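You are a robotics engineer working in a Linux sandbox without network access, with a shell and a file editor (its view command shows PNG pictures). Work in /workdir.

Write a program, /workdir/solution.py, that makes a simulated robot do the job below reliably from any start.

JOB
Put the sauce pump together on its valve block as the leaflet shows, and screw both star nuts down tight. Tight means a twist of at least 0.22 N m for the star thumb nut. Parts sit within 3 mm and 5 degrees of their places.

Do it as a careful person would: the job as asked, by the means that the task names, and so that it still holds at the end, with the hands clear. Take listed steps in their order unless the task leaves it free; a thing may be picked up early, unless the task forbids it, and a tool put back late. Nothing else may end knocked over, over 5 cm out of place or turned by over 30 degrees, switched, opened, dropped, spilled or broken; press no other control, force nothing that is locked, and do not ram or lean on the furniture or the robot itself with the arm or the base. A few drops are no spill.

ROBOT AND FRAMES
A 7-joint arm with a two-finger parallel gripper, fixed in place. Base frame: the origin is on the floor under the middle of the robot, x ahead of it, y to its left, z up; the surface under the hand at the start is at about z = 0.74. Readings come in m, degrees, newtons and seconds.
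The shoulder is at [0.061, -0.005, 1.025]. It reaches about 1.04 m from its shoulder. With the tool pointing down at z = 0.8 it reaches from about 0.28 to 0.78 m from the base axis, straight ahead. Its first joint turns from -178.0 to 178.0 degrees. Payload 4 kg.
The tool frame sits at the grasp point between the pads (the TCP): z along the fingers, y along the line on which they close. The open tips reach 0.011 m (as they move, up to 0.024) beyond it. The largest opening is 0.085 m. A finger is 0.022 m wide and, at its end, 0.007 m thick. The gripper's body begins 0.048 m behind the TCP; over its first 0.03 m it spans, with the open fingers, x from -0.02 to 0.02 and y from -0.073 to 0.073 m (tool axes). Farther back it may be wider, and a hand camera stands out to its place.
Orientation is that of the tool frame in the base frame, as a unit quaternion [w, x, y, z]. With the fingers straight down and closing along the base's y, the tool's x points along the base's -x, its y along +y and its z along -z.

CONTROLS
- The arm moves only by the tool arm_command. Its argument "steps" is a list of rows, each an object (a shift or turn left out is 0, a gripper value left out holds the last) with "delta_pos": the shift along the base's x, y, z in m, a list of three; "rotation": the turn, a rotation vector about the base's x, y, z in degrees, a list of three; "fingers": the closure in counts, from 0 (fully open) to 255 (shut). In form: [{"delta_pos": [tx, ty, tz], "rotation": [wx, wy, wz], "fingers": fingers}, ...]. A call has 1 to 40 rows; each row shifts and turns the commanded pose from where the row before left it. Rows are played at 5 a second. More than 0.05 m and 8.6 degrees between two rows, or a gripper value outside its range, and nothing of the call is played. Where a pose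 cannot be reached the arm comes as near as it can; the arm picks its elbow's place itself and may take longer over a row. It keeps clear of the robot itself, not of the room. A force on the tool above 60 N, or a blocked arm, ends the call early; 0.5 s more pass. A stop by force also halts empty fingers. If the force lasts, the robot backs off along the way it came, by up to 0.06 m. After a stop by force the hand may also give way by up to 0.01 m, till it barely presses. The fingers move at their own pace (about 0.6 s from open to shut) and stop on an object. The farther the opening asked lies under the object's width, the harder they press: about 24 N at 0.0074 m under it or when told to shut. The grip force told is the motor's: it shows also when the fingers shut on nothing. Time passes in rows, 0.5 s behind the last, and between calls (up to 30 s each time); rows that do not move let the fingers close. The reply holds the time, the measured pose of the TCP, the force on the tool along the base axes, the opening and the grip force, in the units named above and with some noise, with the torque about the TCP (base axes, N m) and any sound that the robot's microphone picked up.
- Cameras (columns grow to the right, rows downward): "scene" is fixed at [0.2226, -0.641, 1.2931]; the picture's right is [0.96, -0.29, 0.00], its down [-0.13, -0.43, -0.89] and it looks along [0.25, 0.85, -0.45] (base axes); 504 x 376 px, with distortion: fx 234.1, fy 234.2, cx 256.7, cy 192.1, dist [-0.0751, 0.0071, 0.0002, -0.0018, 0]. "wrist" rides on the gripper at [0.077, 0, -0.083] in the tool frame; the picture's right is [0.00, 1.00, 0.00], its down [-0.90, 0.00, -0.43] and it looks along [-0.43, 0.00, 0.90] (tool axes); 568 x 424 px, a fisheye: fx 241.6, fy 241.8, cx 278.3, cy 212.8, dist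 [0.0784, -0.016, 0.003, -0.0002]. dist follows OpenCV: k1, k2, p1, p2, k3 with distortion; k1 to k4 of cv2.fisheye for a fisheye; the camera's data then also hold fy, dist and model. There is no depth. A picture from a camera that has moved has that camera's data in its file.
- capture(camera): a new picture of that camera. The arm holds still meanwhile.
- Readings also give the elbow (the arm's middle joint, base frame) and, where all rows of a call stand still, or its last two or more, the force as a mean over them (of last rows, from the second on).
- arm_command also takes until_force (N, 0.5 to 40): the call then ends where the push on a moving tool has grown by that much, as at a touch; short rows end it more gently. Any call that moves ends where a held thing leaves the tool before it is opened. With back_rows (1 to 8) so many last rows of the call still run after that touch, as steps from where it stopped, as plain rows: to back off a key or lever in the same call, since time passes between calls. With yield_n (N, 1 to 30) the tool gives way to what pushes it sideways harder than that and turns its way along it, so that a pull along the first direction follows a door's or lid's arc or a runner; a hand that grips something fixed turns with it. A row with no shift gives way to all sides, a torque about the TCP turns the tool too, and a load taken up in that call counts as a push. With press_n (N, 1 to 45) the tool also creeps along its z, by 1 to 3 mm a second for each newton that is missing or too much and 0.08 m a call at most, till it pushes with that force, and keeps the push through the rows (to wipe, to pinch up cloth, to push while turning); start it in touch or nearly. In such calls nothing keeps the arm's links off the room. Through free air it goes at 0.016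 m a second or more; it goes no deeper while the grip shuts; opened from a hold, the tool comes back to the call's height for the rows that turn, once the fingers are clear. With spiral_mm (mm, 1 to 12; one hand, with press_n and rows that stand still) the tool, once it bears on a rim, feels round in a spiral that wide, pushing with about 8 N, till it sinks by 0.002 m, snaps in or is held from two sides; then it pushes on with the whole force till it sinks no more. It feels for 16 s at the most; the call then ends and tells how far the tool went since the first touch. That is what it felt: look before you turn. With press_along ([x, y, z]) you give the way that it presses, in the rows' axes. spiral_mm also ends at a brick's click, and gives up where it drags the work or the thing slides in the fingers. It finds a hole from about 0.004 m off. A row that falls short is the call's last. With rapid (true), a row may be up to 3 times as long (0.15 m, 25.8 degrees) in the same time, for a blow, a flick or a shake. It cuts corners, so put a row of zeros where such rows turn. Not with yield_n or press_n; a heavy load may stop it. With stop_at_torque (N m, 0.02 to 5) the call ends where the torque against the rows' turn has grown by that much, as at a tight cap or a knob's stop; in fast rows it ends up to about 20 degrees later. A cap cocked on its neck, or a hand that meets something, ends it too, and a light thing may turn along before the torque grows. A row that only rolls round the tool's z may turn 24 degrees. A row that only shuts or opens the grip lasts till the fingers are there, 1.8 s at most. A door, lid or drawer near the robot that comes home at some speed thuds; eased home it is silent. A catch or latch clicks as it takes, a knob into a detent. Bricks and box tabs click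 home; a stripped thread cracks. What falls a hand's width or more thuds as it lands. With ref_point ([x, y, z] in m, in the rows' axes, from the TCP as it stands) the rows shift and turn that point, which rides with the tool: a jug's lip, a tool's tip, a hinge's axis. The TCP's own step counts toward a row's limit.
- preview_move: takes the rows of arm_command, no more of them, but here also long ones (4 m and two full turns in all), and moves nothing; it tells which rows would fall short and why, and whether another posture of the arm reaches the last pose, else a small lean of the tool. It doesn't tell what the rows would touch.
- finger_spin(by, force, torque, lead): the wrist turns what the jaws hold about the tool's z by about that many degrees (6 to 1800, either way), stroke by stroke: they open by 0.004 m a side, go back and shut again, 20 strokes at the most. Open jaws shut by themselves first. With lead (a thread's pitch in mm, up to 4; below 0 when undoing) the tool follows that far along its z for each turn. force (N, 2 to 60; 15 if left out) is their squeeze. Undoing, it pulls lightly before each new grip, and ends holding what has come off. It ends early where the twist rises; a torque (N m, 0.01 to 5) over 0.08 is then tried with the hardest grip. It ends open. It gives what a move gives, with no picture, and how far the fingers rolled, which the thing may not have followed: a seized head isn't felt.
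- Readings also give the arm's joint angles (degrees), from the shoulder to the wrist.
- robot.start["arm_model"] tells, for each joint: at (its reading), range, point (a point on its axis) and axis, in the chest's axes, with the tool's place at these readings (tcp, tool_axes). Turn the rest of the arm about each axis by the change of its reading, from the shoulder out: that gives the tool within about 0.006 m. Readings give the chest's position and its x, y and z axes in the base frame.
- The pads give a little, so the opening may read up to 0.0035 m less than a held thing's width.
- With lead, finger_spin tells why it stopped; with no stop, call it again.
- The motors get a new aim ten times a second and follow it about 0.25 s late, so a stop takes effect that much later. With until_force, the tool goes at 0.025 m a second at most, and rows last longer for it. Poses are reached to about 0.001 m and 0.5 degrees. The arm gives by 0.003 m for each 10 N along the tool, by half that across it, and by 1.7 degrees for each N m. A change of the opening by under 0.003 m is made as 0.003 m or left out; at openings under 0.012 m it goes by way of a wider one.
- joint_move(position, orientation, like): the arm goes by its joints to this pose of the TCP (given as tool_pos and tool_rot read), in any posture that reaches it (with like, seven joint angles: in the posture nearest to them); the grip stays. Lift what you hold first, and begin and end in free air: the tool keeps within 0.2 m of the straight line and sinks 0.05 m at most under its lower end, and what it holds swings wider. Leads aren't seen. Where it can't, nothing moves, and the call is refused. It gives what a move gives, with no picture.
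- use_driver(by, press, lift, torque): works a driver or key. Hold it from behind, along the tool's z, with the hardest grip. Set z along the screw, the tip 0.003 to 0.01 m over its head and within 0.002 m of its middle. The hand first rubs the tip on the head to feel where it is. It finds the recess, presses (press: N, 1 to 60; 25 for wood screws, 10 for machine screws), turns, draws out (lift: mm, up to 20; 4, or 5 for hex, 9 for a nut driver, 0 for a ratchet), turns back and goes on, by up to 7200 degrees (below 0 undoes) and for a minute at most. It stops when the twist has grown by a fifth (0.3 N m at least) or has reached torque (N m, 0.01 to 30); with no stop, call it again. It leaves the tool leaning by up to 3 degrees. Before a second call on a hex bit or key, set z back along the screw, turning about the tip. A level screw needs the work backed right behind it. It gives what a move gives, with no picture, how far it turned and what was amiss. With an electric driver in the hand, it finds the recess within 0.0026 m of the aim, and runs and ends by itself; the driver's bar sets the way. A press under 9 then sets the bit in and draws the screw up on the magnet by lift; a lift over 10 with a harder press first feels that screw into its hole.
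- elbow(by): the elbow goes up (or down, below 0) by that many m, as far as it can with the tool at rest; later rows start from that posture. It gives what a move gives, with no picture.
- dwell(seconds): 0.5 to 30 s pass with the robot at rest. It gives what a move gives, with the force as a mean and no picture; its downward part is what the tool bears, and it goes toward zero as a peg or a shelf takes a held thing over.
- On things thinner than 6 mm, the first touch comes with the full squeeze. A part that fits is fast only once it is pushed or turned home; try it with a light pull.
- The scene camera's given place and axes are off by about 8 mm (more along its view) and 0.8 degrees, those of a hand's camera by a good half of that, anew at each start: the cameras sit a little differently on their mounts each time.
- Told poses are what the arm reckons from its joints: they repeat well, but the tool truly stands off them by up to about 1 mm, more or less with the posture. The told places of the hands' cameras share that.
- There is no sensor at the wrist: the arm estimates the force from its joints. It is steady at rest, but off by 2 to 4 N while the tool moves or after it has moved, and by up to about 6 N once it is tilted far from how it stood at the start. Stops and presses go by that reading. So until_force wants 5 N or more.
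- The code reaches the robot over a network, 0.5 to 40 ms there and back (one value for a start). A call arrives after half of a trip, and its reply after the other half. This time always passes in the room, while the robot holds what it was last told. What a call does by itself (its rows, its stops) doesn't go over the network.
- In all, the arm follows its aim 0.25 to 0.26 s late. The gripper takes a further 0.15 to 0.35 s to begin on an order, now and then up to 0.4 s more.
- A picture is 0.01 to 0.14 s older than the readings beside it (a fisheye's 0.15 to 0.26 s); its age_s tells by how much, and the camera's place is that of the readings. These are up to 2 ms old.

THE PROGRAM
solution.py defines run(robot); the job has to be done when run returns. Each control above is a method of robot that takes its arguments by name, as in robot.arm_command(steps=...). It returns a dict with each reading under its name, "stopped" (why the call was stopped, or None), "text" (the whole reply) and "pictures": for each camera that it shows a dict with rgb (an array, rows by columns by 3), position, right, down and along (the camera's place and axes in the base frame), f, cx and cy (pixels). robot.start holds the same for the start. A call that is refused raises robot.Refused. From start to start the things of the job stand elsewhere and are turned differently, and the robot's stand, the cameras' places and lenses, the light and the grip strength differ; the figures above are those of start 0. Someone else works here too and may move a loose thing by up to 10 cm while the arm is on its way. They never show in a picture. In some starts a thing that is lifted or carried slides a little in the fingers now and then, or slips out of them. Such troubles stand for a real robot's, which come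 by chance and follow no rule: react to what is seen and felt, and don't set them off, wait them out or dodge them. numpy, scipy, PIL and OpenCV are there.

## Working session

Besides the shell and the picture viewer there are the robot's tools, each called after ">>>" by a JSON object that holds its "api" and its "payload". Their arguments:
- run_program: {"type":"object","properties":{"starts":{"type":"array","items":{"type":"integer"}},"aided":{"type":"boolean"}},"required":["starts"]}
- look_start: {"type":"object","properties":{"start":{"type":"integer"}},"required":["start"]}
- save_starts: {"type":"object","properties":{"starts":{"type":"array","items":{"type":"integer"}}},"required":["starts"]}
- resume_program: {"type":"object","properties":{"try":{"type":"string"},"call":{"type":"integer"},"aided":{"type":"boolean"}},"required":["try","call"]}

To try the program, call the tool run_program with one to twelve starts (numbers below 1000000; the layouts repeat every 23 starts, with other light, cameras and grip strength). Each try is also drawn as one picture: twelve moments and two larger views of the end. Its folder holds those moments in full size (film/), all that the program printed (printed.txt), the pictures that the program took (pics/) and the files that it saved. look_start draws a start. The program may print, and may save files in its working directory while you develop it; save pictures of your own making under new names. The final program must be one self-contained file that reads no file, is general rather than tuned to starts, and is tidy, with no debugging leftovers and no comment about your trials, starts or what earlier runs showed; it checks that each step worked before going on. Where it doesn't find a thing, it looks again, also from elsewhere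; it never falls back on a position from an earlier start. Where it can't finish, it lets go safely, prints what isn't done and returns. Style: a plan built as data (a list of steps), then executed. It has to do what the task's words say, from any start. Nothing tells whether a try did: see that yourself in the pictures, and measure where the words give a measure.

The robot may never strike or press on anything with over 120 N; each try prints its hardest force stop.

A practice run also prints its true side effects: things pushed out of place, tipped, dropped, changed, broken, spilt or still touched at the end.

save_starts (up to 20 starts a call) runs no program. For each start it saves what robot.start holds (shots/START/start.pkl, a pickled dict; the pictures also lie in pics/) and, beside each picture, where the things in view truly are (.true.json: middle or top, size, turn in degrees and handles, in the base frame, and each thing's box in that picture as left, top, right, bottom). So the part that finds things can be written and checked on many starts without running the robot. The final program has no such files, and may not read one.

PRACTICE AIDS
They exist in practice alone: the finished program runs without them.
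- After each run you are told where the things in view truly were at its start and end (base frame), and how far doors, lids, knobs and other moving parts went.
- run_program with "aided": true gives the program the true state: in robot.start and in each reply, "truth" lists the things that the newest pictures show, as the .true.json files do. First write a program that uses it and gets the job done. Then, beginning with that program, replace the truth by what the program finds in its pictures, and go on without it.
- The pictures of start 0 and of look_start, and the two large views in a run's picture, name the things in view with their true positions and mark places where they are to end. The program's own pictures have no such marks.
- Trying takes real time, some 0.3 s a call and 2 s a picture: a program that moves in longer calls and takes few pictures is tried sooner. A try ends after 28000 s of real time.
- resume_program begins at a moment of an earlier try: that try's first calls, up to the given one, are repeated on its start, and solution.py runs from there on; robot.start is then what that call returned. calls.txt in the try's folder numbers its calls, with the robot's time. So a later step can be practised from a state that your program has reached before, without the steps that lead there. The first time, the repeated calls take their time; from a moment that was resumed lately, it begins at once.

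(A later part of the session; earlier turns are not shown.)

```bash
cd /workdir && cat src/a_head.py src/b_solids.py src/c_shapes.py
```

```text
import itertools
import math
from dataclasses import dataclass
from functools import cached_property, lru_cache

import cv2
import numpy as np
from scipy import fft
from scipy.spatial.transform import Rotation

MM = 0.001
X, Y, Z = np.eye(3)
TABLE = 0.74


class Trouble(Exception):
    """A step did not go as planned."""


# ---------------------------------------------------------------- poses

def unit(v):
    v = np.asarray(v, float)
    return v / np.maximum(np.linalg.norm(v, axis=-1, keepdims=True), 1e-12)


def wrap(degrees):
    return (degrees + 180.0) % 360.0 - 180.0


def turn(axis, degrees):
    return Rotation.from_rotvec(unit(axis) * math.radians(degrees)).as_matrix()


def angle(a, b):
    return math.degrees(math.acos(np.clip(unit(a) @ unit(b), -1, 1)))


def swing(a, b):
    """The smallest rotation that takes direction a to direction b."""
    axis = np.cross(a, b)
    if np.linalg.norm(axis) < 1e-9:
        axis = np.cross(a, X if abs(unit(a)[0]) < 0.9 else Y)
    return turn(axis, angle(a, b))


def heading(v):
    return math.degrees(math.atan2(v[1], v[0]))


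class Pose:
    """A rigid placement: position p and rotation matrix R."""

    def __init__(self, p=(0, 0, 0), R=np.eye(3)):
        self.p, self.R = np.array(p, float), np.array(R, float)

    def __matmul__(self, other):
        return Pose(self.p + self.R @ other.p, self.R @ other.R)

    def inverse(self):
        return Pose(-self.p @ self.R, self.R.T)

    def out(self, points):
        return points @ self.R.T + self.p

    def into(self, points):
        return (points - self.p) @ self.R

    def shifted(self, by):
        return Pose(self.p + by, self.R)

    def nudged(self, twist):
        return Pose(self.p + twist[:3], Rotation.from_rotvec(twist[3:]).as_matrix() @ self.R)

    def twist_from(self, other):
        return np.r_[self.p - other.p, Rotation.from_matrix(self.R @ other.R.T).as_rotvec()]

    @property
    def axis(self):
        return self.R[:, 2]


# ---------------------------------------------------------------- solids

def spread(a, b, step):
    n = max(2, round(abs(b - a) / step + 0.01))
    return a + (b - a) * (np.arange(n) + 0.5) / n


def circle(x, y, z, radius, step):
    a = spread(0, 2 * math.pi, min(step / radius, 0.6))
    ring = np.stack([np.cos(a), np.sin(a), 0 * a], 1)
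    return ring * radius + [x, y, z], np.cross(Z, ring)


def segment(a, b, step):
    a, b = np.asarray(a, float), np.asarray(b, float)
    along = spread(0, 1, step / np.linalg.norm(b - a))[:, None]
    return a + along * (b - a), np.tile(unit(b - a), (len(along), 1))


def slab(origin, ray, low, high):
    ray = np.where(np.abs(ray) < 1e-9, 1e-9, ray)
    a, b = (low - origin) / ray, (high - origin) / ray
    return np.minimum(a, b), np.maximum(a, b)


def chord(offset, ray, radius):
    a = np.maximum((ray * ray).sum(-1), 1e-12)
    middle = -(offset * ray).sum(-1) / a
    half = np.sqrt(np.maximum(middle**2 - ((offset * offset).sum(-1) - radius**2) / a, 0))
    return middle - half, middle + half


class Rod:
    """An upright cylinder, given in mm. `shows` names its visible edges: top, bottom, sides."""

    def __init__(self, diameter, bottom, top, x=0.0, y=0.0, shows='tbs'):
        self.radius, self.bottom, self.top = diameter * MM / 2, bottom * MM, top * MM
        self.centre, self.shows = np.array([x, y]) * MM, shows

    def edges(self, step):
        return [circle(*self.centre, z, self.radius, step)
                for z, letter in ((self.top, 't'), (self.bottom, 'b')) if letter in self.shows]

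    def flanks(self, eye, step):
        if 's' not in self.shows:
            return []
        to_eye = eye[:2] - self.centre
        facing = math.atan2(to_eye[1], to_eye[0])
        half = math.acos(min(self.radius / max(np.hypot(*to_eye), 1e-6), 1))
        feet = [self.centre + self.radius * np.array([math.cos(a), math.sin(a)])
                for a in (facing - half, facing + half)]
        return [segment([*foot, self.bottom], [*foot, self.top], step) for foot in feet]

    def crossing(self, origin, ray, grow):
        a, b = chord(origin[:, :2] - self.centre, ray[:, :2], self.radius + grow)
        c, d = slab(origin[:, 2], ray[:, 2], self.bottom - grow, self.top + grow)
        return np.maximum(a, c), np.minimum(b, d)

    def skin(self, step):
        wall = [(self.radius, z) for z in np.linspace(self.bottom, self.top, 2 + int((self.top - self.bottom) / step))]
        caps = [(r, z) for r in spread(0, self.radius, step) for z in (self.bottom, self.top)]
        return np.vstack([circle(*self.centre, z, r, step)[0] for r, z in wall + caps])


class Box:
    """A cuboid given by its x, y and z ranges in mm; `shows` may name its top, bottom and side edges."""

    def __init__(self, x, y, z, shows='tbs', pose=Pose()):
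        self.low, self.high = np.sort(np.array([x, y, z], float) * MM).T
        self.shows, self.pose = shows, pose

    def edges(self, step):
        (x0, y0, z0), (x1, y1, z1) = self.low, self.high
        corners = [(x0, y0), (x1, y0), (x1, y1), (x0, y1)]
        ends = [((*a, z), (*b, z)) for z, letter in ((z1, 't'), (z0, 'b')) if letter in self.shows
                for a, b in zip(corners, corners[1:] + corners[:1])]
        ends += [((*a, z0), (*a, z1)) for a in corners if 's' in self.shows]
        return [segment(*self.pose.out(np.array(pair)), step) for pair in ends]

    def flanks(self, eye, step):
        return []

    def crossing(self, origin, ray, grow):
        a, b = slab(self.pose.into(origin), ray @ self.pose.R, self.low - grow, self.high + grow)
        return a.max(1), b.min(1)

    def skin(self, step):
        ticks = [np.linspace(a, b, 2 + int((b - a) / step)) for a, b in zip(self.low, self.high)]
        faces = [np.stack(np.meshgrid(*[t[[0, -1]] if i == k else t for i, t in enumerate(ticks)]), -1)
                 for k in range(3)]
        return self.pose.out(np.vstack([face.reshape(-1, 3) for face in faces]))


class Sphere:
    def __init__(self, diameter):
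        self.radius = diameter * MM / 2

    def edges(self, step):
        return []

    def flanks(self, eye, step):
        sine = self.radius / np.linalg.norm(eye)
        points, tangents = circle(0, 0, self.radius * sine, self.radius, step)
        R = swing(Z, eye)
        return [((points * [math.sqrt(1 - sine**2), math.sqrt(1 - sine**2), 1]) @ R.T, tangents @ R.T)]

    def crossing(self, origin, ray, grow):
        return chord(origin, ray, self.radius + grow)

    def skin(self, step):
        return self.radius * unit(Box((-9, 9), (-9, 9), (-9, 9)).skin(step))


class Star(Rod):
    """A six-lobed knob with a lobe along y."""

    def __init__(self, diameter, waist, bottom, top):
        super().__init__(diameter, bottom, top)
        self.depth = (diameter - waist) * MM / 2
        a = spread(0, 2 * math.pi, math.pi / 24)
        self.rim = (self.radius - self.depth * (1 + np.cos(6 * a)) / 2)[:, None] * np.c_[np.cos(a), np.sin(a), 0 * a]

    def edges(self, step):
        tangents = unit(np.roll(self.rim, -1, 0) - np.roll(self.rim, 1, 0))
        return [(self.rim + z * Z, tangents) for z in (self.top, self.bottom)]

    def flanks(self, eye, step):
        aside = unit(self.rim - eye) @ np.cross(Z, eye)
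        return [segment(foot + self.bottom * Z, foot + self.top * Z, step)
                for foot in self.rim[[aside.argmin(), aside.argmax()]]]

    def skin(self, step):
        heights = np.linspace(self.bottom, self.top, 2 + int((self.top - self.bottom) / step))
        return np.vstack([self.rim + z * Z for z in heights]
                         + [self.rim * share + z * Z for share in np.arange(0.1, 1, 0.12) for z in heights[[0, -1]]])

    def crossing(self, origin, ray, grow):
        a, b = chord(origin[:, :2], ray[:, :2], self.radius + grow - (self.depth if grow <= 0 else 0))
        c, d = slab(origin[:, 2], ray[:, 2], self.bottom - grow, self.top + grow)
        return np.maximum(a, c), np.minimum(b, d)


class Shape:
    """A union of solids with holes bored into them."""

    def __init__(self, solids, holes=(), step=2 * MM):
        self.solids, self.holes, self.step = solids, holes, step
        self.edges = [edge for piece in (*solids, *holes) for edge in piece.edges(step)]
        self.skin = np.vstack([solid.skin(max(2 * MM, step / 2)) for solid in solids])
        self.reach = np.linalg.norm(self.skin, axis=1).max()

    @cached_property
    def specks(self):
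        """A few hundred points of the skin."""
        return self.skin[::len(self.skin) // 400 + 1]

    @cached_property
    def core(self):
        """A few dozen points just under the skin of the first solid."""
        points = self.solids[0].skin(2 * MM)
        for hole in self.holes:
            points = points[np.linalg.norm(points[:, :2] - hole.centre, axis=1) > hole.radius + MM]
        points = points[np.linspace(0, len(points) - 1, 41).astype(int)]
        return 0.9 * points + 0.1 * points.mean(0)

    def outline(self, eye):
        """Points and tangents of all edges as seen from eye, hidden ones included."""
        lines = self.edges + [line for solid in self.solids for line in solid.flanks(eye, self.step)]
        return np.vstack([line[0] for line in lines]), np.vstack([line[1] for line in lines])

    def hides(self, points, eye, grow=-0.1 * MM):
        """Which of the points cannot be seen from eye for this shape."""
        ray, far = unit(eye - points), np.linalg.norm(eye - points, axis=1)
        gaps = [hole.crossing(points, ray, -grow) for hole in self.holes]
        hidden = np.zeros(len(points), bool)
        for solid in self.solids:
            near, end = solid.crossing(points, ray, grow)
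            near, end = np.maximum(near, 0), np.minimum(end, far)
            inside = end - near
            for a, b in gaps:
                inside -= np.maximum(np.minimum(b, end) - np.maximum(a, near), 0)
            hidden |= inside > 0.1 * MM
        return hidden


# ---------------------------------------------------------------- the hand and the parts (mm)

def tip_depth(opening):
    """How far the fingertips reach beyond the TCP; they swing outward on parallel links."""
    return math.sqrt(0.0575**2 - (opening / 2 - 0.0057)**2) - 0.033


def link(a, b, width, thickness):
    a, b = np.array([0, *a]), np.array([0, *b])
    return Box((-width / 2, width / 2), (-thickness / 2, thickness / 2), (0, np.linalg.norm(b - a)), '',
               Pose(a * MM, swing(Z, b - a)))


def finger_solids(opening):
    half, tip = opening / 2 / MM, tip_depth(opening) / MM
    knuckle = (62 - 7 * (1 - half / 42.5)**2, tip - 100 + 7 * (1 - half / 42.5))
    solids = [Box((-x, x), (s * (half + inner), s * (half + outer)), (tip - back, tip - front), '')
              for s in (1, -1) for x, inner, outer, back, front in ((11, 0, 7, 37.5, 0), (8, 7, 13, 42, 6))]
    for s in (1, -1):
        solids += [Box((-14, 14), (s * (half + 1), s * (half + 18)), (tip - 52, tip - 39), ''),
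                   Box((-14, 14), (s * (half + 18), s * (half + 31)), (tip - 57, tip - 44), ''),
                   link((s * (half + 25), tip - 51), (s * knuckle[0], knuckle[1]), 28, 13),
                   link((s * 13, -78), (s * (half + 7.5), tip - 45), 39, 12),
                   link((s * 31, -84), (s * (knuckle[0] + 5), knuckle[1]), 28, 14)]
    return solids


PALM = [Box((-15, 15), (-21, 21), (-70, -49), ''), Box((-17, 17), (-36, 36), (-80, -62), ''),
        Box((-17, 17), (-43, 43), (-104, -72), '')]
WRIST = [Rod(78, -180, -102, shows=''), Rod(84, -350, -180, shows=''),
         Box((-57, -28), (-18, 18), (-121, -81), ''),
         Box((62, 100), (-15, 15), (-118, -78), ''), Box((35, 65), (-8, 8), (-130, -102), ''),
         Box((30, 84), (-47, 47), (-172, -138), '')]
WRIST_SKIN = np.vstack([solid.skin(16 * MM) for solid in WRIST])


@lru_cache(64)
def gripper(opening):
    return Shape(finger_solids(opening) + PALM, step=40 * MM)


@lru_cache(64)
def hand_points(opening):
    """Points on the fingertips, and points on the rest of the hand."""
    solids = finger_solids(opening)
    tips = np.vstack([solid.skin(6 * MM) for solid in solids[:4]])
    return tips, np.vstack([solid.skin(14 * MM) for solid in solids[4:] + PALM] + [WRIST_SKIN])


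@dataclass
class Cue:
    """Tints that give a part away (with their heights), the tilts it may then have, and where on its axis."""
    tints: dict
    tilts: tuple
    along: float = 0
    tries: int = 8


@dataclass
class Grip:
    """A way to take a part, in mm and in the part's axes."""
    width: float
    point: tuple             # where the pads meet it
    depth: float             # how far the fingertips pass that point
    cost: float = 0
    aside: float = 0         # how far the point lies off the middle of the pads, either way
    spins: range = range(0, 360, 15)
    rolls: tuple = (0,)


@dataclass(eq=False)
class Kind:
    """A sort of thing. Parts have their origin in the middle, and z up as they are built in."""
    name: str
    shape: Shape
    repeat: float = 0        # degrees about z after which it looks the same; 0 for round things
    count: int = 1
    tint: str = None
    cues: tuple = ()
    grips: tuple = ()
    seat: float = 0          # mm over the table of its middle, when it is in place
    drop: float = 0          # mm above its place from which it may be let go
    lead_in: float = 0       # mm above that at which it first meets its mates
    press: float = 2.5       # mm past that height to which the hand is sent
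    lean: float = 0          # degrees by which the tool may lean while it is put in
    squeeze: float = 8       # mm under its width to which the fingers are sent
    reversible: bool = False


CENTRES, STUDS, ROW = (-58, 0, 58), (-108, 108), (-75, 0, 75)
BLOCK = Kind('valve block', Shape(
    [Box((-124, 124), (-31, 31), (25, 64), 't')]
    + [Box((s * 93, s * 123), (-31, 31), (0, 25), '') for s in (1, -1)]
    + [Box((s * 93, s * 123), (-51.5, 51.5), (0, 4), 't') for s in (1, -1)]
    + [Rod(8, 64, 153, x, shows='s') for x in STUDS],
    [Rod(43.4, 53, 64, x, shows='t') for x in CENTRES] + [Rod(25, 30, 53, x, shows='t') for x in CENTRES],
    step=3 * MM), 180)
SEAL_BOARD = Kind('seal drain board', Shape(
    [Box((-119.7, 119.7), (-129.7, 129.7), (0, 8), 'tb')]
    + [Rod(25, 8, 12, x, -90, '') for x in ROW] + [Rod(25, 8, 18, x, 80, 't') for x in ROW]
    + [Box((x - 5, x + 5), (-38, 14), (8, 18), 't') for x in ROW],
    [Rod(21, 8, 12, x, -90, 't') for x in ROW], step=4 * MM), 360)
PISTON_BOARD = Kind('piston drain board', Shape(
    [Box((-129.7, 129.7), (-129.7, 129.7), (0, 8), 'tb')]
    + [Rod(5, 8, 12, x, -90, 't') for x in (-45, 45)] + [Rod(40, 8, 19, x, 80, '') for x in ROW]
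    + [Box((x - 5, x + 5), (-45, 15), (8, 18), 't') for x in (-83, 83)],
    [Rod(34.5, 8, 19, x, 80, 't') for x in ROW], step=4 * MM), 360)
LEAFLET = Kind('leaflet', Shape(
    [Box((-210, 210), (0, 301), (-3, 0), 't', Pose([0, -0.097, 0.005], turn(X, 60)))], step=5 * MM), 360)

ORIGIN = (0, 0, 0)
BALL = Kind(
    'valve ball', Shape([Sphere(22)]), count=3, tint='red', cues=[Cue({'red': (15,)}, (0,))],
    grips=[Grip(22, ORIGIN, 8), Grip(22, ORIGIN, 5.5, 1.5), Grip(22, ORIGIN, 7, 1, 5), Grip(22, ORIGIN, 4.5, 3, 6)],
    seat=41, drop=36, press=-1.5, lean=5)
RING = Kind(
    'seal ring', Shape([Rod(39, -2.5, 2.5, shows='tb')], [Rod(25, -2.5, 2.5, shows='tb')]),
    count=3, tint='blue', cues=[Cue({'blue': (4, 20)}, (0,))],
    grips=[Grip(34, ORIGIN, 1.5), Grip(34, ORIGIN, 0.5, 3, 7), Grip(34, ORIGIN, -0.3, 6, 7)],
    seat=55.5, drop=13, lean=10, squeeze=0, reversible=True)
CYLINDER = Kind(
    'pump cylinder', Shape([Rod(40, -35, 35)], [Rod(31, -35, 35, shows='t')], step=3 * MM),
    count=3, tint='amber', cues=[Cue({'amber': (25,)}, (0, 13, 90))],
    grips=[Grip(40, (0, 0, 18), 12), Grip(40, ORIGIN, 12, 1), Grip(40, (0, 0, 26), 8, 1.5),
           Grip(40, (0, 0, -18), 12, 2)],
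    seat=93, lead_in=6, lean=33, reversible=True)
PISTON = Kind(
    'piston', Shape([Rod(30.5, -44.5, -24.5), Rod(30.6, -35.5, -33, shows='tb'),
                     Rod(10, -24.5, 42.5, shows='s'), Rod(8, 42.5, 44.5, shows='t')]),
    count=3, tint='pale', cues=[Cue({'upright': (45, 60, 75), 'pale': (18,)}, (0,), tries=40),
                                Cue({'bluish': (25,), 'pale': (18,)}, (99, 92, 85), -34)],
    grips=[Grip(10, (0, 0, 36), 8), Grip(10, (0, 0, 39), 8, 0.5), Grip(10, (0, 0, 41), 8, 1),
           Grip(30.5, (0, 0, -28), 7, 1), Grip(30.5, (0, 0, -35), 8, 1), Grip(30.5, (0, 0, -40), 6, 3),
           Grip(10, (0, 0, -5), 6, 1.5, 4), Grip(10, (0, 0, 10), 4, 4, 5)],
    seat=102.5, lead_in=70, lean=26)
YOKE = Kind(
    'yoke bar', Shape([Box((-124, 124), (-23, 23), (-7, 7))], [Rod(12, -7, 7, x, shows='t') for x in CENTRES]
                      + [Rod(9, -7, 7, x, shows='t') for x in STUDS], step=3 * MM),
    repeat=180, tint='blue', cues=[Cue({'blue': (20,)}, (0, 5, 11))],
    grips=[Grip(46, (x, 0, 0), depth, abs(x) / 8 + (9 - depth) / 3, 0, range(0, 360, 180), (0, -4, 4, -8, 8))
           for x in (0, -15, 15, -30, 30) for depth in (9, 5.5, 2.5)],
    seat=135, lead_in=25, lean=18, reversible=True)
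NUT = Kind(
    'star thumb nut', Shape([Star(33.5, 27, -2.5, 10), Rod(20.5, -10, -2.5, shows='bs')]),
    repeat=60, count=2, tint='dark', cues=[Cue({'dark': (14,)}, (0, 90, 180))],
    grips=[Grip(width, (0, 0, 3.75), depth, cost + (8 - depth) / 2, 0, range(first, 360, 60))
           for width, first, cost in ((29, 30, 0), (33.5, 0, 3)) for depth in (8, 5)],
    seat=159, lead_in=4, lean=4)
PARTS = (YOKE, BALL, RING, CYLINDER, NUT, PISTON)
```

```bash
cd /workdir && cat src/d_view.py src/e_fit.py
```

```text
# ---------------------------------------------------------------- pictures

def ramp(x, zero, one):
    return np.clip((x - zero) / (one - zero), 0, 1)


def blur(image, sigma):
    return cv2.GaussianBlur(image, (0, 0), sigma)


def edge_field(image, faint):
    """Per pixel, the edge's doubled direction as a vector that saturates to length 1 above a faint slope."""
    gx, gy = (cv2.Scharr(image, -1, *order) / 32 for order in ((1, 0), (0, 1)))
    xx, yy, xy = ((a * b).mean(2) for a, b in ((gx, gx), (gy, gy), (gx, gy)))
    return np.dstack([xx - yy, 2 * xy]) / (xx + yy + faint**2)[..., None]


def doubled(normals):
    return np.stack([normals[..., 0]**2 - normals[..., 1]**2, 2 * normals[..., 0] * normals[..., 1]], -1)


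def told_pose(picture):
    axes = np.stack([picture['right'], picture['down'], picture['along']], 1)
    return Pose(picture['position'], Rotation.from_matrix(axes).as_matrix())


class Mount:
    """Where the hand camera is told to sit on the tool, how far it is off that, and how it renders colours."""

    def __init__(self, told):
        self.told, self.error, self.gains = told, Pose(), np.ones(3, np.float32)

    def balance(self, image):
        r, g, b = image.transpose(2, 0, 1)
        table = (g > 1.15 * r) & (g > 1.05 * b) & (b > 0.6 * g) & (g > 80)
        if table.mean() > 0.05:
            self.gains = np.float32([115, 175, 142]) / np.median(image[table], 0)
        return image * self.gains


class View:
    """One picture of the hand camera."""

    def __init__(self, picture, mount, tool, opening):
        self.rgb = np.ascontiguousarray(picture['rgb'][:, :, :3])
        self.smooth = mount.balance(blur(self.rgb.astype(np.float32), 0.6))
        self.mount, self.hand = mount, gripper(round(opening, 3))
        self.tool = Pose(tool.p, told_pose(picture).R @ mount.told.R.T)
        self.told = self.tool @ mount.told
        self.focal = np.array([picture['f'], picture.get('fy', picture['f'])])
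        self.centre = np.array([picture['cx'], picture['cy']])
        self.size = np.array(self.rgb.shape[1::-1])
        self.lens = np.array(picture.get('dist', np.zeros(4)), float)[:4]
        self.fields = {}

    @property
    def pose(self):
        return self.told @ self.mount.error

    def bend(self, theta):
        t = theta * theta
        return theta * (1 + t * (self.lens[0] + t * (self.lens[1] + t * (self.lens[2] + t * self.lens[3]))))

    def project(self, points):
        c = self.pose.into(points)
        off = np.maximum(np.hypot(c[..., 0], c[..., 1]), 1e-9)
        theta = np.minimum(np.arctan2(off, c[..., 2]), 1.6)
        return c[..., :2] * (self.bend(theta) / off)[..., None] * self.focal + self.centre

    def slopes(self, points):
        """Pixels per metre for shifts of the points along x, y and z."""
        pixels = self.project(points + 1e-5 * np.eye(4, 3)[:, None])
        return (pixels[:3] - pixels[3]) / 1e-5

    def rays(self, pixels):
        flat = (np.asarray(pixels, float) - self.centre) / self.focal
        table = np.linspace(0, 1.6, 400)
        theta = np.interp(np.linalg.norm(flat, axis=-1), self.bend(table), table)[..., None]
        return np.concatenate([unit(flat) * np.sin(theta), np.cos(theta)], -1) @ self.pose.R.T

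    def onto(self, pixels, z):
        rays, eye = self.rays(pixels), self.pose.p
        return eye + rays * ((z - eye[2]) / np.minimum(rays[..., 2], -1e-3))[..., None]

    def scale(self, points):
        """Pixels per mm at the points."""
        return self.focal[0] * MM / np.linalg.norm(points - self.pose.p, axis=-1)

    def frames(self, pixels, border=4):
        """Whether pixels lie inside the picture and inside the lens's circle."""
        inside = np.all((pixels >= border) & (pixels <= self.size - 1 - border), -1)
        return inside & (np.linalg.norm(pixels - self.centre, axis=-1) < self.size[0] / 2 - 8 - border)

    def behind_hand(self, points, grow=2 * MM):
        return self.hand.hides(self.tool.into(points), self.tool.into(self.pose.p), grow)

    def sample(self, image, pixels):
        flat = pixels.reshape(-1, 2).astype(np.float32)
        count = len(flat)
        flat = np.vstack([flat, np.zeros((1024 - count % 1024, 2), np.float32)]).reshape(-1, 1024, 2)
        values = cv2.remap(image, flat, None, cv2.INTER_LINEAR)
        return values.reshape(-1, *image.shape[2:])[:count].reshape(pixels.shape[:-1] + image.shape[2:])

    def per_pixel(self, function):
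        """An image of a smooth function of the pixel, worked out on every fourth one."""
        pixels = np.dstack(np.meshgrid(*(np.arange(1.5, n, 4) for n in self.size)))
        values = function(pixels.reshape(-1, 2)).astype(np.float32)
        return cv2.resize(values.reshape(*pixels.shape[:2], -1), tuple(self.size.tolist()))

    @cached_property
    def clear(self):
        """1 where the picture shows the room, 0 on the hand and outside the lens's circle."""
        return self.per_pixel(lambda p: self.frames(p) & ~self.behind_hand(self.pose.p + self.rays(p), 3 * MM))

    def field(self, scale):
        """The edge field, as coarse as suits things seen at that many pixels per mm."""
        level = 1 if scale < 1.0 else 2 if scale < 2.2 else 3
        if level not in self.fields:
            self.fields[level] = edge_field(blur(self.smooth, 0.7 * level - 0.6), 3.0 / level)
        return self.fields[level]

    @cached_property
    def tints(self):
        """How much each pixel looks like each sort of surface, from 0 to 1."""
        image = self.smooth + 1
        r, g, b = image.transpose(2, 0, 1)
        across = self.per_pixel(lambda p: doubled(unit(self.project(self.pose.p + self.rays(p) + MM * Z) - p)))
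        blueness = b - np.maximum(r, g)
        return {'green': ramp(r / g, 0.85, 0.75) * ramp(b / g, 0.97, 0.9) * ramp(b / g, 0.6, 0.68) * ramp(g, 60, 90),
                'red': ramp(g / r, 0.7, 0.55) * ramp((g - b) / r, 0.2, 0.1) * ramp(r, 50, 80),
                'blue': ramp(r / b, 0.75, 0.6) * ramp(g / b, 0.92, 0.8) * ramp(b, 45, 70),
                'amber': ramp(b / g, 0.85, 0.65) * ramp(r / g, 1.75, 1.55) * ramp(r / g, 0.75, 0.85) * ramp(g, 40, 60),
                'dark': ramp(image.max(2), 150, 115) * ramp(np.ptp(image, axis=2), 32, 20),
                'pale': ramp(image.min(2), 125, 165) * ramp(np.ptp(image, axis=2), 60, 40),
                'bluish': ramp(blur(np.maximum(blueness - blur(np.maximum(blueness, 0), 3), 0), 1.5), 0, 6) * (r > 90),
                'upright': -blur((self.field(0) * across).sum(2), 2)}


def average(views, images, points):
    """The mean of the views' images at the points, nearer views counting more; 0 where none sees them."""
    total, weight = 0, 1e-3
    for view, image in zip(views, images):
        pixels = view.project(points)
        share = view.sample(view.clear, pixels) * view.scale(points)**2
        total, weight = total + share * view.sample(image, pixels), weight + share
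    return total / weight


def tinted(views, tint, points):
    return average(views, [view.tints[tint] for view in views], points)


# ---------------------------------------------------------------- fitting shapes to pictures

@dataclass(eq=False)
class Thing:
    kind: Kind
    pose: Pose
    score: float = 0.0
    views: tuple = ()
    seated: bool = False

    @property
    def shape(self):
        return self.kind.shape

    @property
    def skin(self):
        return self.pose.out(self.shape.skin)

    def hides(self, point, eye):
        return self.shape.hides(self.pose.into(point[None]), self.pose.into(eye))[0]


def visible_edges(thing, view, others=()):
    """The thing's edge points that this view shows: places, pixels, image normals and lengths in pixels."""
    eye = view.pose.p
    own, tangents = thing.shape.outline(thing.pose.into(eye))
    points = thing.pose.out(own)
    pixels = view.project(points)
    keep = np.flatnonzero(view.frames(pixels))
    keep = keep[~thing.shape.hides(own[keep], thing.pose.into(eye))]
    doubtful = view.sample(view.clear, pixels[keep]) < 0.99
    if doubtful.any():
        keep = np.delete(keep, np.flatnonzero(doubtful)[view.behind_hand(points[keep[doubtful]])])
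    sight = unit(thing.pose.p - eye)
    for other in others:
        aside = np.linalg.norm(np.cross(other.pose.p - eye, sight))
        if other is not thing and len(keep) and aside < other.shape.reach + thing.shape.reach:
            keep = keep[~other.shape.hides(other.pose.into(points[keep]), other.pose.into(eye))]
    along = view.project(points[keep] + 1e-4 * tangents[keep] @ thing.pose.R.T) - pixels[keep]
    lengths = np.linalg.norm(along, axis=1) * 1e4 * thing.shape.step
    return points[keep], pixels[keep], unit(along)[:, ::-1] * [1, -1], lengths


def find_edges(view, pixels, normals, reach):
    """For each edge point, the offset along its normal to the best step in the picture, and that step's size."""
    offsets = np.arange(-round(2 * reach) - 2, round(2 * reach) + 3) / 2
    line = pixels[:, None] + offsets[:, None] * normals[:, None]
    side = (normals[:, ::-1] * [1, -1])[:, None]
    profile = sum(view.sample(view.smooth, line + k * side) for k in (-1, 0, 1)) / 3
    step = np.sqrt(((profile[:, 2:] - profile[:, :-2])**2).mean(2))
    left, middle, right = step[:, :-2], step[:, 1:-1], step[:, 2:]
    offsets = offsets[2:-2]
    merit = np.where((middle >= left) & (middle > right), middle, 0) * np.exp(-0.7 * (offsets / reach)**2)
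    rows, best = np.arange(len(pixels)), merit.argmax(1)
    left, middle, right = left[rows, best], middle[rows, best], right[rows, best]
    fraction = np.clip((left - right) / np.minimum(left - 2 * middle + right, -1e-6) / 2, -0.5, 0.5)
    return offsets[best] + fraction / 2, np.where(merit[rows, best] > 0, middle, 0)


def nearest_views(views, point, count, others=()):
    """The views that show the point largest, hidden neither by the hand nor by the other things."""
    showing = [view for view in views if view.sample(view.clear, view.project(point[None]))[0] > 0.5
               and not any(other.hides(point, view.pose.p) for other in others)]
    return sorted(showing, key=lambda view: -view.scale(point))[:count]


def agreement(thing, views, others=(), shifts=np.zeros((1, 3))):
    """How well the pictures' edges follow the thing's outline (-1 to 1) for each shift, and how much was seen."""
    total, weight = np.zeros(len(shifts)), 10.0
    for view in views:
        points, pixels, normals, lengths = visible_edges(thing, view, others)
        if len(points):
            moved = pixels + np.tensordot(shifts, view.slopes(points), 1)
            field = view.sample(view.field(view.scale(thing.pose.p)), moved)
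            total += (field * doubled(normals)).sum(2) @ lengths
            weight += lengths.sum()
    return total / weight, weight


def latitude(shift, degrees, frame=np.eye(3)):
    """The information matrix of a pose known to so many mm and degrees along the frame's axes."""
    axes = np.kron(np.eye(2), frame)
    return axes @ np.diag(np.r_[np.multiply(shift, MM), np.radians(degrees)]**-2.0) @ axes.T


FLAT = latitude((30, 30, 0.05), (0.02, 0.02, 20))
LOOSE = latitude((15, 15, 3), (6, 6, 20))


def fit(things, priors, views, reaches, others=(), mount=None):
    """Moves the things (and the camera's mount, if given) until their outlines lie on the pictures' edges."""
    starts = [thing.pose for thing in things]
    size = 6 + 6 * len(things)
    for reach in reaches:
        matrix, vector = np.zeros((size, size)), np.zeros(size)
        known = [(latitude((4, 4, 8), (0.5, 0.5, 0.5)), mount.error.twist_from(Pose())) if mount
                 else (1e14 * np.eye(6), np.zeros(6))]
        known += [(prior, thing.pose.twist_from(start)) for prior, thing, start in zip(priors, things, starts)]
        for k, (prior, away) in enumerate(known):
            matrix[6 * k:6 * k + 6, 6 * k:6 * k + 6] += prior
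            vector[6 * k:6 * k + 6] -= prior @ away
        for (k, thing), view in itertools.product(enumerate(things, 1), views):
            points, pixels, normals, lengths = visible_edges(thing, view, others)
            if len(points) < 6:
                continue
            span = np.clip(reach * np.median(view.scale(points)), 1.5, 12)
            offsets, steps = find_edges(view, pixels, normals, span)
            weights = 4 * ramp(steps, 0, 10)**2 * ramp(lengths, 0, 3) / (1 + (offsets / (0.3 * span))**2)
            slope = (view.slopes(points) * normals).sum(2).T
            rows = np.hstack([-slope @ view.told.R, -np.cross(points - view.pose.p, slope) @ view.told.R,
                              slope, np.cross(points - thing.pose.p, slope)])
            where = np.r_[0:6, 6 * k:6 * k + 6]
            matrix[np.ix_(where, where)] += rows.T @ (rows * weights[:, None])
            vector[where] += rows.T @ (weights * offsets)
        change = np.linalg.solve(matrix, vector).reshape(-1, 6)
        if mount:
            mount.error = mount.error.nudged(change[0])
        for thing, twist in zip(things, change[1:]):
            thing.pose = thing.pose.nudged(twist)


class Grid:
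    """Square cells over a stretch of the table's plane."""

    def __init__(self, low, high, cell):
        self.low, self.cell = np.array(low[:2]), cell
        self.shape = tuple(np.ceil((np.array(high[:2]) - self.low) / cell).astype(int)[::-1] + 1)

    def points(self, height):
        rows, columns = np.indices(self.shape)
        return np.dstack([self.low[0] + columns * self.cell, self.low[1] + rows * self.cell,
                          np.full(self.shape, TABLE + height)])

    def cells(self, points):
        index = np.rint((points[..., :2] - self.low) / self.cell).astype(int)
        return np.clip(index[..., 1], 0, self.shape[0] - 1), np.clip(index[..., 0], 0, self.shape[1] - 1)

    def peaks(self, values, apart, least):
        """Places of the local maxima, highest first."""
        size = 2 * round(apart / self.cell) + 1
        tops = (values >= cv2.dilate(values, np.ones((size, size)))) & (values > least)
        return self.points(0)[tops][np.argsort(-values[tops])]


def match_from_above(kind, views, grid, allowed):
    """The likeliest place of a big upright thing, from its level edges laid over top views of the table."""
    points, tangents = kind.shape.outline(9 * Z)
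    keep = (np.abs(tangents[:, 2]) < 0.01) & ~kind.shape.hides(points, 9 * Z)
    points, tangents = points[keep], tangents[keep]
    levels = np.round(points[:, 2] / 0.012).astype(int)
    padded = Grid(grid.low, grid.low + grid.cell * (np.array(grid.shape[::-1]) + 40), grid.cell)
    size = [fft.next_fast_len(n) for n in padded.shape]
    spectra = {}
    for level in set(levels):
        plane = grid.points(points[levels == level, 2].mean())
        total, weight = 0, 0.03
        for view in views:
            pixels = view.project(plane)
            share = cv2.erode(view.sample(view.clear, pixels), None) * view.scale(plane)**3
            total = total + share[..., None] * edge_field(view.sample(blur(view.smooth, 0.8), pixels), 6.0)
            weight = weight + share
        field = blur((total / weight[..., None]).astype(np.float32), 0.7)
        spectra[level] = fft.fft2(field[..., 0] + 1j * field[..., 1], size)
    found = []
    for yaw in np.arange(0, kind.repeat, 3):
        cells = np.rint(points @ turn(Z, yaw).T / grid.cell).astype(int)
        turned = -doubled(tangents @ turn(Z, yaw).T) @ [1, 1j]
        product = 0
        for level, spectrum in spectra.items():
            stamp = np.zeros(size, np.complex64)
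            np.add.at(stamp, (cells[levels == level, 1], cells[levels == level, 0]), turned[levels == level])
            product = product + spectrum * fft.fft2(stamp).conj()
        score = fft.ifft2(product).real[:grid.shape[0], :grid.shape[1]] * allowed / len(points)
        best = np.unravel_index(score.argmax(), score.shape)
        found.append(Thing(kind, Pose([*(grid.low + grid.cell * np.array(best[::-1])), TABLE], turn(Z, yaw)), score[best]))
    return max(found, key=lambda thing: thing.score)
```

```bash
cd /workdir && cat src/f_scene.py src/g_arm.py
```

```text
# ---------------------------------------------------------------- what stands on the table

class Relief:
    """A map of how high the given things reach over the table."""

    def __init__(self, grid, things, base=None):
        self.grid, self.wide = grid, {}
        heights = np.full(grid.shape, TABLE, np.float32) if base is None else base.heights.copy()
        for skin in (thing.skin for thing in things):
            np.maximum.at(heights, grid.cells(skin), skin[:, 2])
        self.heights = cv2.morphologyEx(heights, cv2.MORPH_CLOSE, np.ones((3, 3)))

    def gap(self, points, margin=0.0):
        """How far the points are above everything within the margin round them."""
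        if margin not in self.wide:
            size = 2 * round(abs(margin) / self.grid.cell) + 1
            spread_by = cv2.dilate if margin > 0 else cv2.erode
            form = cv2.MORPH_ELLIPSE if size < 20 else cv2.MORPH_RECT
            self.wide[margin] = spread_by(self.heights, cv2.getStructuringElement(form, (size, size)))
        return points[..., 2] - self.wide[margin][self.grid.cells(points)]

    def lowered(self, places, points):
        """The places, at the heights where points that ride with them come to rest."""
        return places - Z * self.gap(places[:, None] + points, -2 * MM).min(1)[:, None]


class Scene:
    """The table, its fixtures and the parts, as last seen."""

    def __init__(self, views, mount):
        self.mount, self.block, self.parts = mount, None, []
        coarse = Grid((-1.2, -1.2), (1.3, 1.3), 0.01)
        green = cv2.morphologyEx(np.uint8(tinted(views, 'green', coarse.points(0)) > 0.5), cv2.MORPH_OPEN, None)
        if green.sum() < 1500:
            raise Trouble('the table was not found')
        self.outline = cv2.boxPoints(cv2.minAreaRect(np.float32(coarse.points(0)[green > 0, :2])))
        low, high = self.outline.min(0), self.outline.max(0)
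        self.plan, self.fine = Grid(low - 0.03, high + 0.03, 4 * MM), Grid(low - 0.3, high + 0.3, 2 * MM)
        self.find_fixtures(views)

    def on_table(self, points, margin=0.0):
        corners = self.outline - self.outline.mean(0)
        sides = (corners + np.roll(corners, 1, 0)) / 2
        beyond = (points[..., :2] - self.outline.mean(0)) @ unit(sides).T - np.linalg.norm(sides, axis=1)
        return beyond.max(-1) < -margin

    def find_fixtures(self, views):
        """Finds the boards, the block and the leaflet, and from them how the camera sits."""
        places, mount = self.plan.points(0), None if self.block else self.mount
        inner = self.on_table(places, 0.06)
        boards = [match_from_above(kind, views, self.plan, inner) for kind in (SEAL_BOARD, PISTON_BOARD)]
        fit(boards, [FLAT] * 2, views, (16, 16, 12, 9, 6, 4), mount=mount)
        found = [match_from_above(kind, views, self.plan, inner) for kind in (BLOCK, SEAL_BOARD, PISTON_BOARD)]
        fit(found, [FLAT] * 3, views, (6, 4, 3, 2, 2), found, mount)
        covered = cv2.erode(np.uint8(tinted(views, 'green', places) < 0.3), np.ones((19, 19))) > 0
        unexplained = covered & (Relief(self.fine, found).gap(places + MM * Z, 0.02) > 0)
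        leaflet = match_from_above(LEAFLET, views, self.plan, unexplained & self.on_table(places, 0.03))
        fit([leaflet], [FLAT], views, (8, 5, 3), found)
        if agreement(found[0], views, self.parts)[0][0] < 0.5 and not self.block:
            raise Trouble('the valve block was not found')
        self.block = self.block or found[0]
        self.fixtures = [self.block, *found[1:], leaflet]
        self.ground = Relief(self.fine, self.fixtures)

    def calibrate(self, views):
        """Settles the camera's mount and the block's place, given close views of the block as well."""
        fit(self.fixtures[:3], [FLAT] * 3, views, (2, 1.5, 1, 1), self.things, self.mount)
        self.ground = Relief(self.fine, self.fixtures)

    @property
    def things(self):
        return self.fixtures + self.parts

    def loose(self, kinds=PARTS, near=None, within=0.16):
        return [part for part in self.parts if part.kind in kinds and not part.seated
                and (near is None or np.linalg.norm((part.pose.p - near)[:2]) < within + part.shape.reach)]

    def relief(self, without=None):
        return Relief(self.fine, [part for part in self.parts if part is not without], self.ground)

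    def judge(self, part, views, others):
        """Scores the part by its outline and its colour; gives how many pixels of outline were seen."""
        edges, seen = agreement(part, views, others)
        body = part.pose.out(part.shape.core)
        views = nearest_views(views, body.mean(0), 9, self.fixtures) or views
        in_sight = average(views, [view.clear for view in views], body).sum()
        part.score = edges[0] * ramp(tinted(views, part.kind.tint, body).sum() / (in_sight + 0.1), 0.1, 0.5)
        return seen

    def refine(self, part, views, others, reaches=(4, 3, 2, 1.5)):
        """Fits the part's pose, and lays it quite flat if it nearly is."""
        fit([part], [LOOSE], views, reaches, others)
        upright = Z * np.sign(part.pose.axis[2] + 0.1) if part.kind is not BALL else part.pose.axis
        level = swing(part.pose.axis, upright) @ part.pose.R
        rest = self.ground.lowered(part.pose.p[None], part.shape.skin @ level.T)[0]
        if part.shape.reach * np.linalg.norm(part.pose.axis - upright) < 4 * MM and abs(rest - part.pose.p)[2] < 3 * MM:
            part.pose = Pose(rest, level)
            fit([part], [FLAT], views, (2, 1.5), others)
        return self.judge(part, views, others)

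    def shows(self, part, views):
        """The part where the views show it within a few mm of its last place, or None if they show too little."""
        shifts = Grid((-5 * MM, -5 * MM), (5 * MM, 5 * MM), MM).points(-TABLE).reshape(-1, 3)
        others = [thing for thing in self.things if thing is not part]
        scores, seen = agreement(part, views, others, shifts)
        if seen < 40 or not nearest_views(views, part.pose.p, 1):
            return None
        found = Thing(part.kind, part.pose.shifted(shifts[scores.argmax()]))
        found.views = nearest_views([*part.views, *views], found.pose.p + 5 * MM * Z, 4, [self.block]) or views
        self.refine(found, found.views, others, (3, 2, 1.5))
        self.judge(found, views, others)
        return found

    def search(self, kind, cue, seed, views):
        """The part of this kind that best explains the pictures round the seed."""
        shape = kind.shape
        shifts = Grid((-1, -1), (1, 1), 0.25).points(-TABLE).reshape(-1, 3) * (0.008 + shape.reach / 10)
        nearby = [thing for thing in self.things
                  if np.linalg.norm(thing.pose.p - seed) < 0.1 + shape.reach + thing.shape.reach]
        found = []
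        for tilt in cue.tilts:
            tries = []
            for yaw in np.arange(0, 360 if tilt % 180 else kind.repeat or 1, math.degrees(6 * MM / shape.reach)):
                R = turn(Z, yaw) @ turn(Y, tilt)
                places = self.ground.lowered(seed + shifts - R[:, 2] * cue.along * MM, shape.specks @ R.T)
                tries.append((R, places, tinted(views, kind.tint, places[:, None] + shape.core @ R.T).mean(1)))
            least = max(colour.max() for _, _, colour in tries) - 0.12
            best = []
            for R, places, colour in tries:
                if colour.max() >= least:
                    middle = np.median(places, 0)
                    score = colour + agreement(Thing(kind, Pose(middle, R)), views, (), places - middle)[0]
                    best.append(Thing(kind, Pose(places[score.argmax()], R), score.max()))
            found.append(max(best, key=lambda part: part.score))
            found[-1].views = views
            self.refine(found[-1], views, nearby)
        return max(found, key=lambda part: part.score)

    def find(self, kind, views, count, near=None):
        """Up to count parts of the kind that aren't on the list yet, anywhere or near a place."""
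        places, relief = self.plan.points(0), self.relief()
        allowed = self.on_table(places) & (self.ground.gap(places + 0.07 * Z) > 0)
        allowed &= np.linalg.norm(places[..., :2], axis=2) < 1.05
        if near is not None:
            allowed &= np.linalg.norm((places - near)[..., :2], axis=2) < 0.16
        seeds = []
        for cue in kind.cues:
            shown = np.float32(allowed & (relief.gap(places + 0.022 * Z, 4 * MM) > 0))
            for tint, heights in cue.tints.items():
                shown[allowed] *= np.mean([tinted(views, tint, places[allowed] + h * MM * Z) for h in heights], 0)
            shown = blur(shown, (3 * MM if kind is PISTON else 0.6 * kind.shape.reach) / self.plan.cell)
            seeds += [(rank, cue, seed) for rank, seed in enumerate(self.plan.peaks(shown, 0.015, 0.05)[:cue.tries])]
        found = []
        for _, cue, seed in sorted(seeds, key=lambda entry: entry[0] / entry[1].tries):
            if sum(part.score > 0.6 for part in found) >= count:
                break
            showing = nearest_views(views, seed + 0.025 * Z, 5, self.fixtures)
            if len(showing) < min(2, len(views)):
                continue
            part = self.search(kind, cue, seed, showing)
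            if part.score > 0.3 and (relief.gap(part.pose.out(part.shape.core)) < -MM).mean() < 0.4:
                twins = [other for other in found if np.linalg.norm(other.pose.p - part.pose.p) < 0.02]
                found = [other for other in found if other not in twins]
                found.append(max(twins + [part], key=lambda part: part.score))
        return sorted(found, key=lambda part: -part.score)[:count]

    def complete(self, views, near=None):
        """Adds to the list what the views show of the parts that it lacks."""
        for kind in PARTS:
            lacking = kind.count - sum(part.kind is kind for part in self.parts)
            if lacking:
                self.parts += self.find(kind, views, lacking, near)


# ---------------------------------------------------------------- the arm

class Chain:
    """Forward and inverse kinematics from the robot's own arm model."""

    def __init__(self, start):
        model = start['arm_model']
        chest, frame = np.array(start['chest position']), np.array(start['chest axes'])
        self.at, self.limits = np.array(model['at']), np.array(model['range'])
        self.points = chest + np.array(model['point']) @ frame
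        self.axes = unit(np.array(model['axis']) @ frame)
        self.tool = Pose(chest + np.array(model['tcp']) @ frame,
                         Rotation.from_matrix((np.array(model['tool_axes']) @ frame).T).as_matrix())
        self.shoulder = np.array([*self.points[0, :2], self.points[1, 2]])
        self.upper = np.linalg.norm(self.points[3] - self.points[1])
        self.fore = np.linalg.norm(self.points[5] - self.points[3])
        self.hand = np.linalg.norm(self.tool.p - self.points[5])

    def forward(self, q):
        """Tool positions and rotations, joint points and joint axes for rows of joint angles."""
        R, t = np.tile(np.eye(3), (len(q), 1, 1)), np.zeros((len(q), 3))
        points, axes = [], []
        for j in range(7):
            points.append(R @ self.points[j] + t)
            axes.append(R @ self.axes[j])
            K = np.cross(np.eye(3), self.axes[j])
            a = np.radians(q[:, j] - self.at[j])[:, None, None]
            R = R @ (np.eye(3) + np.sin(a) * K + (1 - np.cos(a)) * (K @ K))
            t = points[-1] - R @ self.points[j]
        return R @ self.tool.p + t, R @ self.tool.R, np.stack(points, 1), np.stack(axes, 1)

    def span(self, bend):
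        return math.sqrt(self.upper**2 + self.fore**2 + 2 * self.upper * self.fore * math.cos(math.radians(bend)))

    def inverse(self, poses):
        """Elbow-up joint angles for the poses, and how many degrees each stays off the joint limits."""
        p, R = np.array([pose.p for pose in poses]), np.array([pose.R for pose in poses])
        wrist = p - self.hand * R[:, :, 2] - self.shoulder
        cosine = ((wrist * wrist).sum(1) - self.upper**2 - self.fore**2) / (2 * self.upper * self.fore)
        bend = np.arccos(np.clip(cosine, -1, 1))
        q = np.zeros((len(p), 7))
        q[:, 0] = np.arctan2(wrist[:, 1], wrist[:, 0])
        q[:, 1] = (np.arctan2(np.hypot(wrist[:, 0], wrist[:, 1]), wrist[:, 2])
                   - np.arctan2(self.fore * np.sin(bend), self.upper + self.fore * np.cos(bend)))
        q[:, 3] = bend
        _, straight, _, axes = self.forward(np.degrees(q))
        frame = np.stack([np.cross(axes[:, 4], axes[:, 5]), axes[:, 5], -axes[:, 4]], 2)
        rest = frame.transpose(0, 2, 1) @ R @ straight.transpose(0, 2, 1) @ frame
        q[:, 4] = -np.arctan2(rest[:, 1, 2], rest[:, 0, 2])
        q[:, 5] = np.arccos(np.clip(rest[:, 2, 2], -1, 1))
        q[:, 6] = -np.arctan2(rest[:, 2, 1], -rest[:, 2, 0])
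        q = np.degrees(q)
        room = np.minimum(q - self.limits[:, 0], self.limits[:, 1] - q)
        room[:, 3] = np.minimum(room[:, 3] + 4, q[:, 3] - 10)
        room[:, 5] = np.minimum(room[:, 5], q[:, 5] - 8)
        return q, room.min(1)

    def within_reach(self, pose):
        """The pose, leaning towards the shoulder as far as the arm needs to take it."""
        for _ in range(70):
            if np.linalg.norm(pose.p - self.hand * pose.axis - self.shoulder) < self.span(22):
                break
            pose = Pose(pose.p, turn(np.cross(pose.axis, pose.p - self.shoulder), 1) @ pose.R)
        return pose

    def outward(self, point):
        return unit((point - self.shoulder) * [1, 1, 0])


def between(a, b, shift=0.045, degrees=8.0):
    """Poses from a (left out) to b, in steps no longer than given."""
    twist = b.twist_from(a)
    n = max(1, math.ceil(np.linalg.norm(twist[:3]) / shift),
            math.ceil(math.degrees(np.linalg.norm(twist[3:])) / degrees))
    return [a.nudged(twist * k / n) for k in range(1, n + 1)]


def pointing_down(side):
    """The tool's rotation with the fingers down and the camera towards `side` (a heading in degrees)."""
    return turn(Z, side) @ np.diag([1.0, -1.0, -1.0])


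class Arm:
    """Sends moves and keeps the commanded pose (`aim`) and the newest readings."""

    WIDEST = 0.0853

    def __init__(self, robot):
        self.robot, self.chain = robot, Chain(robot.start)
        self.read(robot.start)
        self.aim = self.pose
        self.mount = Mount(self.pose.inverse() @ told_pose(robot.start['pictures']['wrist']))

    def read(self, reply):
        w, x, y, z = reply['tool_rot']
        self.pose = Pose(reply['tool_pos'], Rotation.from_quat([x, y, z, w]).as_matrix())
        self.joints = np.array(reply['joint angles'], float)
        self.opening, self.squeeze = reply['opening'], reply['grip_force']
        self.stopped, self.reply = reply['stopped'], reply

    def call(self, control, **arguments):
        try:
            self.read(getattr(self.robot, control)(**arguments))
        except self.robot.Refused as refusal:
            raise Trouble(f'{control} was refused: {refusal}')

    def counts(self, opening):
        return int(np.clip(round(255 * (1 - opening / self.WIDEST)), 0, 255))

    def play(self, poses, opening=None, **options):
        """Runs through the poses, one row each; tells whether it got to the last."""
        for first in range(0, len(poses), 40):
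            path = [self.aim] + poses[first:first + 40]
            twists = [b.twist_from(a) for a, b in zip(path, path[1:])]
            rows = [{'delta_pos': t[:3].round(6).tolist(), 'rotation': np.degrees(t[3:]).round(4).tolist()}
                    for t in twists]
            if opening is not None and first == 0:
                rows[0]['fingers'] = self.counts(opening)
            self.call('arm_command', steps=rows, **options)
            self.aim = path[-1]
            if self.stopped or self.lag() > 8 * MM:
                way = unit(path[-1].p - path[0].p)
                straight = self.stopped and "on the row's line" in self.stopped and 'until_force' in options
                self.aim = self.aim.shifted(way * (way @ (self.pose.p - self.aim.p))) if straight else self.pose
                return False
        return True

    def lag(self):
        twist = self.pose.twist_from(self.aim)
        return np.linalg.norm(twist[:3]) + 0.1 * np.linalg.norm(twist[3:])

    def grip(self, opening):
        self.play([self.aim], opening)

    def trim(self):
        """What has to be added to a commanded pose for the tool to stand there."""
        twist = self.aim.twist_from(self.pose)
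        return np.r_[np.clip(twist[:3], -4 * MM, 4 * MM), np.clip(twist[3:], -0.015, 0.015)]

    def repose(self, goal):
        """Goes to the goal by the joints, into the elbow-up posture."""
        x, y, z, w = Rotation.from_matrix(goal.R).as_quat().tolist()
        self.call('joint_move', position=goal.p.tolist(), orientation=[w, x, y, z],
                  like=np.clip(self.chain.inverse([goal])[0][0], *self.chain.limits.T).tolist())
        self.aim = self.pose if self.stopped else goal
        return not self.stopped

    def route(self, goal, headroom):
        """Rows up, across as the joints would go, and down to the goal; headroom tells how far a pose could sink."""
        ends = np.array([self.joints, self.chain.inverse([goal])[0][0]])
        share = np.linspace(0, 1, 61)[:, None]
        p, R, _, _ = self.chain.forward(ends[0] + share * (ends[1] - ends[0]))
        first, last = self.aim.twist_from(Pose(p[0], R[0])), goal.twist_from(Pose(p[-1], R[-1]))
        across = [Pose(*pair).nudged((1 - s) * first + s * last) for *pair, s in zip(p, R, share[:, 0])]
        level = max(pose.p[2] - headroom(pose) for pose in across[::2])
        heights = np.linspace(max(level, self.aim.p[2]), max(level, goal.p[2]), len(across))
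        across = [Pose([*pose.p[:2], z], pose.R) for pose, z in zip(across, heights)]
        fine = between(self.aim, across[0], 0.01) + across + between(across[-1], goal, 0.01)
        fine = [self.aim] + [self.chain.within_reach(pose) for pose in fine[:-1]] + [goal]
        rows = [self.aim]
        for corner, beyond in zip(fine[1:], fine[2:] + [None]):
            bends = beyond is None or len(between(rows[-1], beyond)) > 1
            if bends or np.linalg.norm(np.cross(corner.p - rows[-1].p, unit(beyond.p - rows[-1].p))) > 3 * MM:
                rows += between(rows[-1], corner)
        return rows[1:]

    def picture(self):
        return View(self.robot.capture(camera='wrist')['pictures']['wrist'], self.mount, self.pose, self.opening)
```

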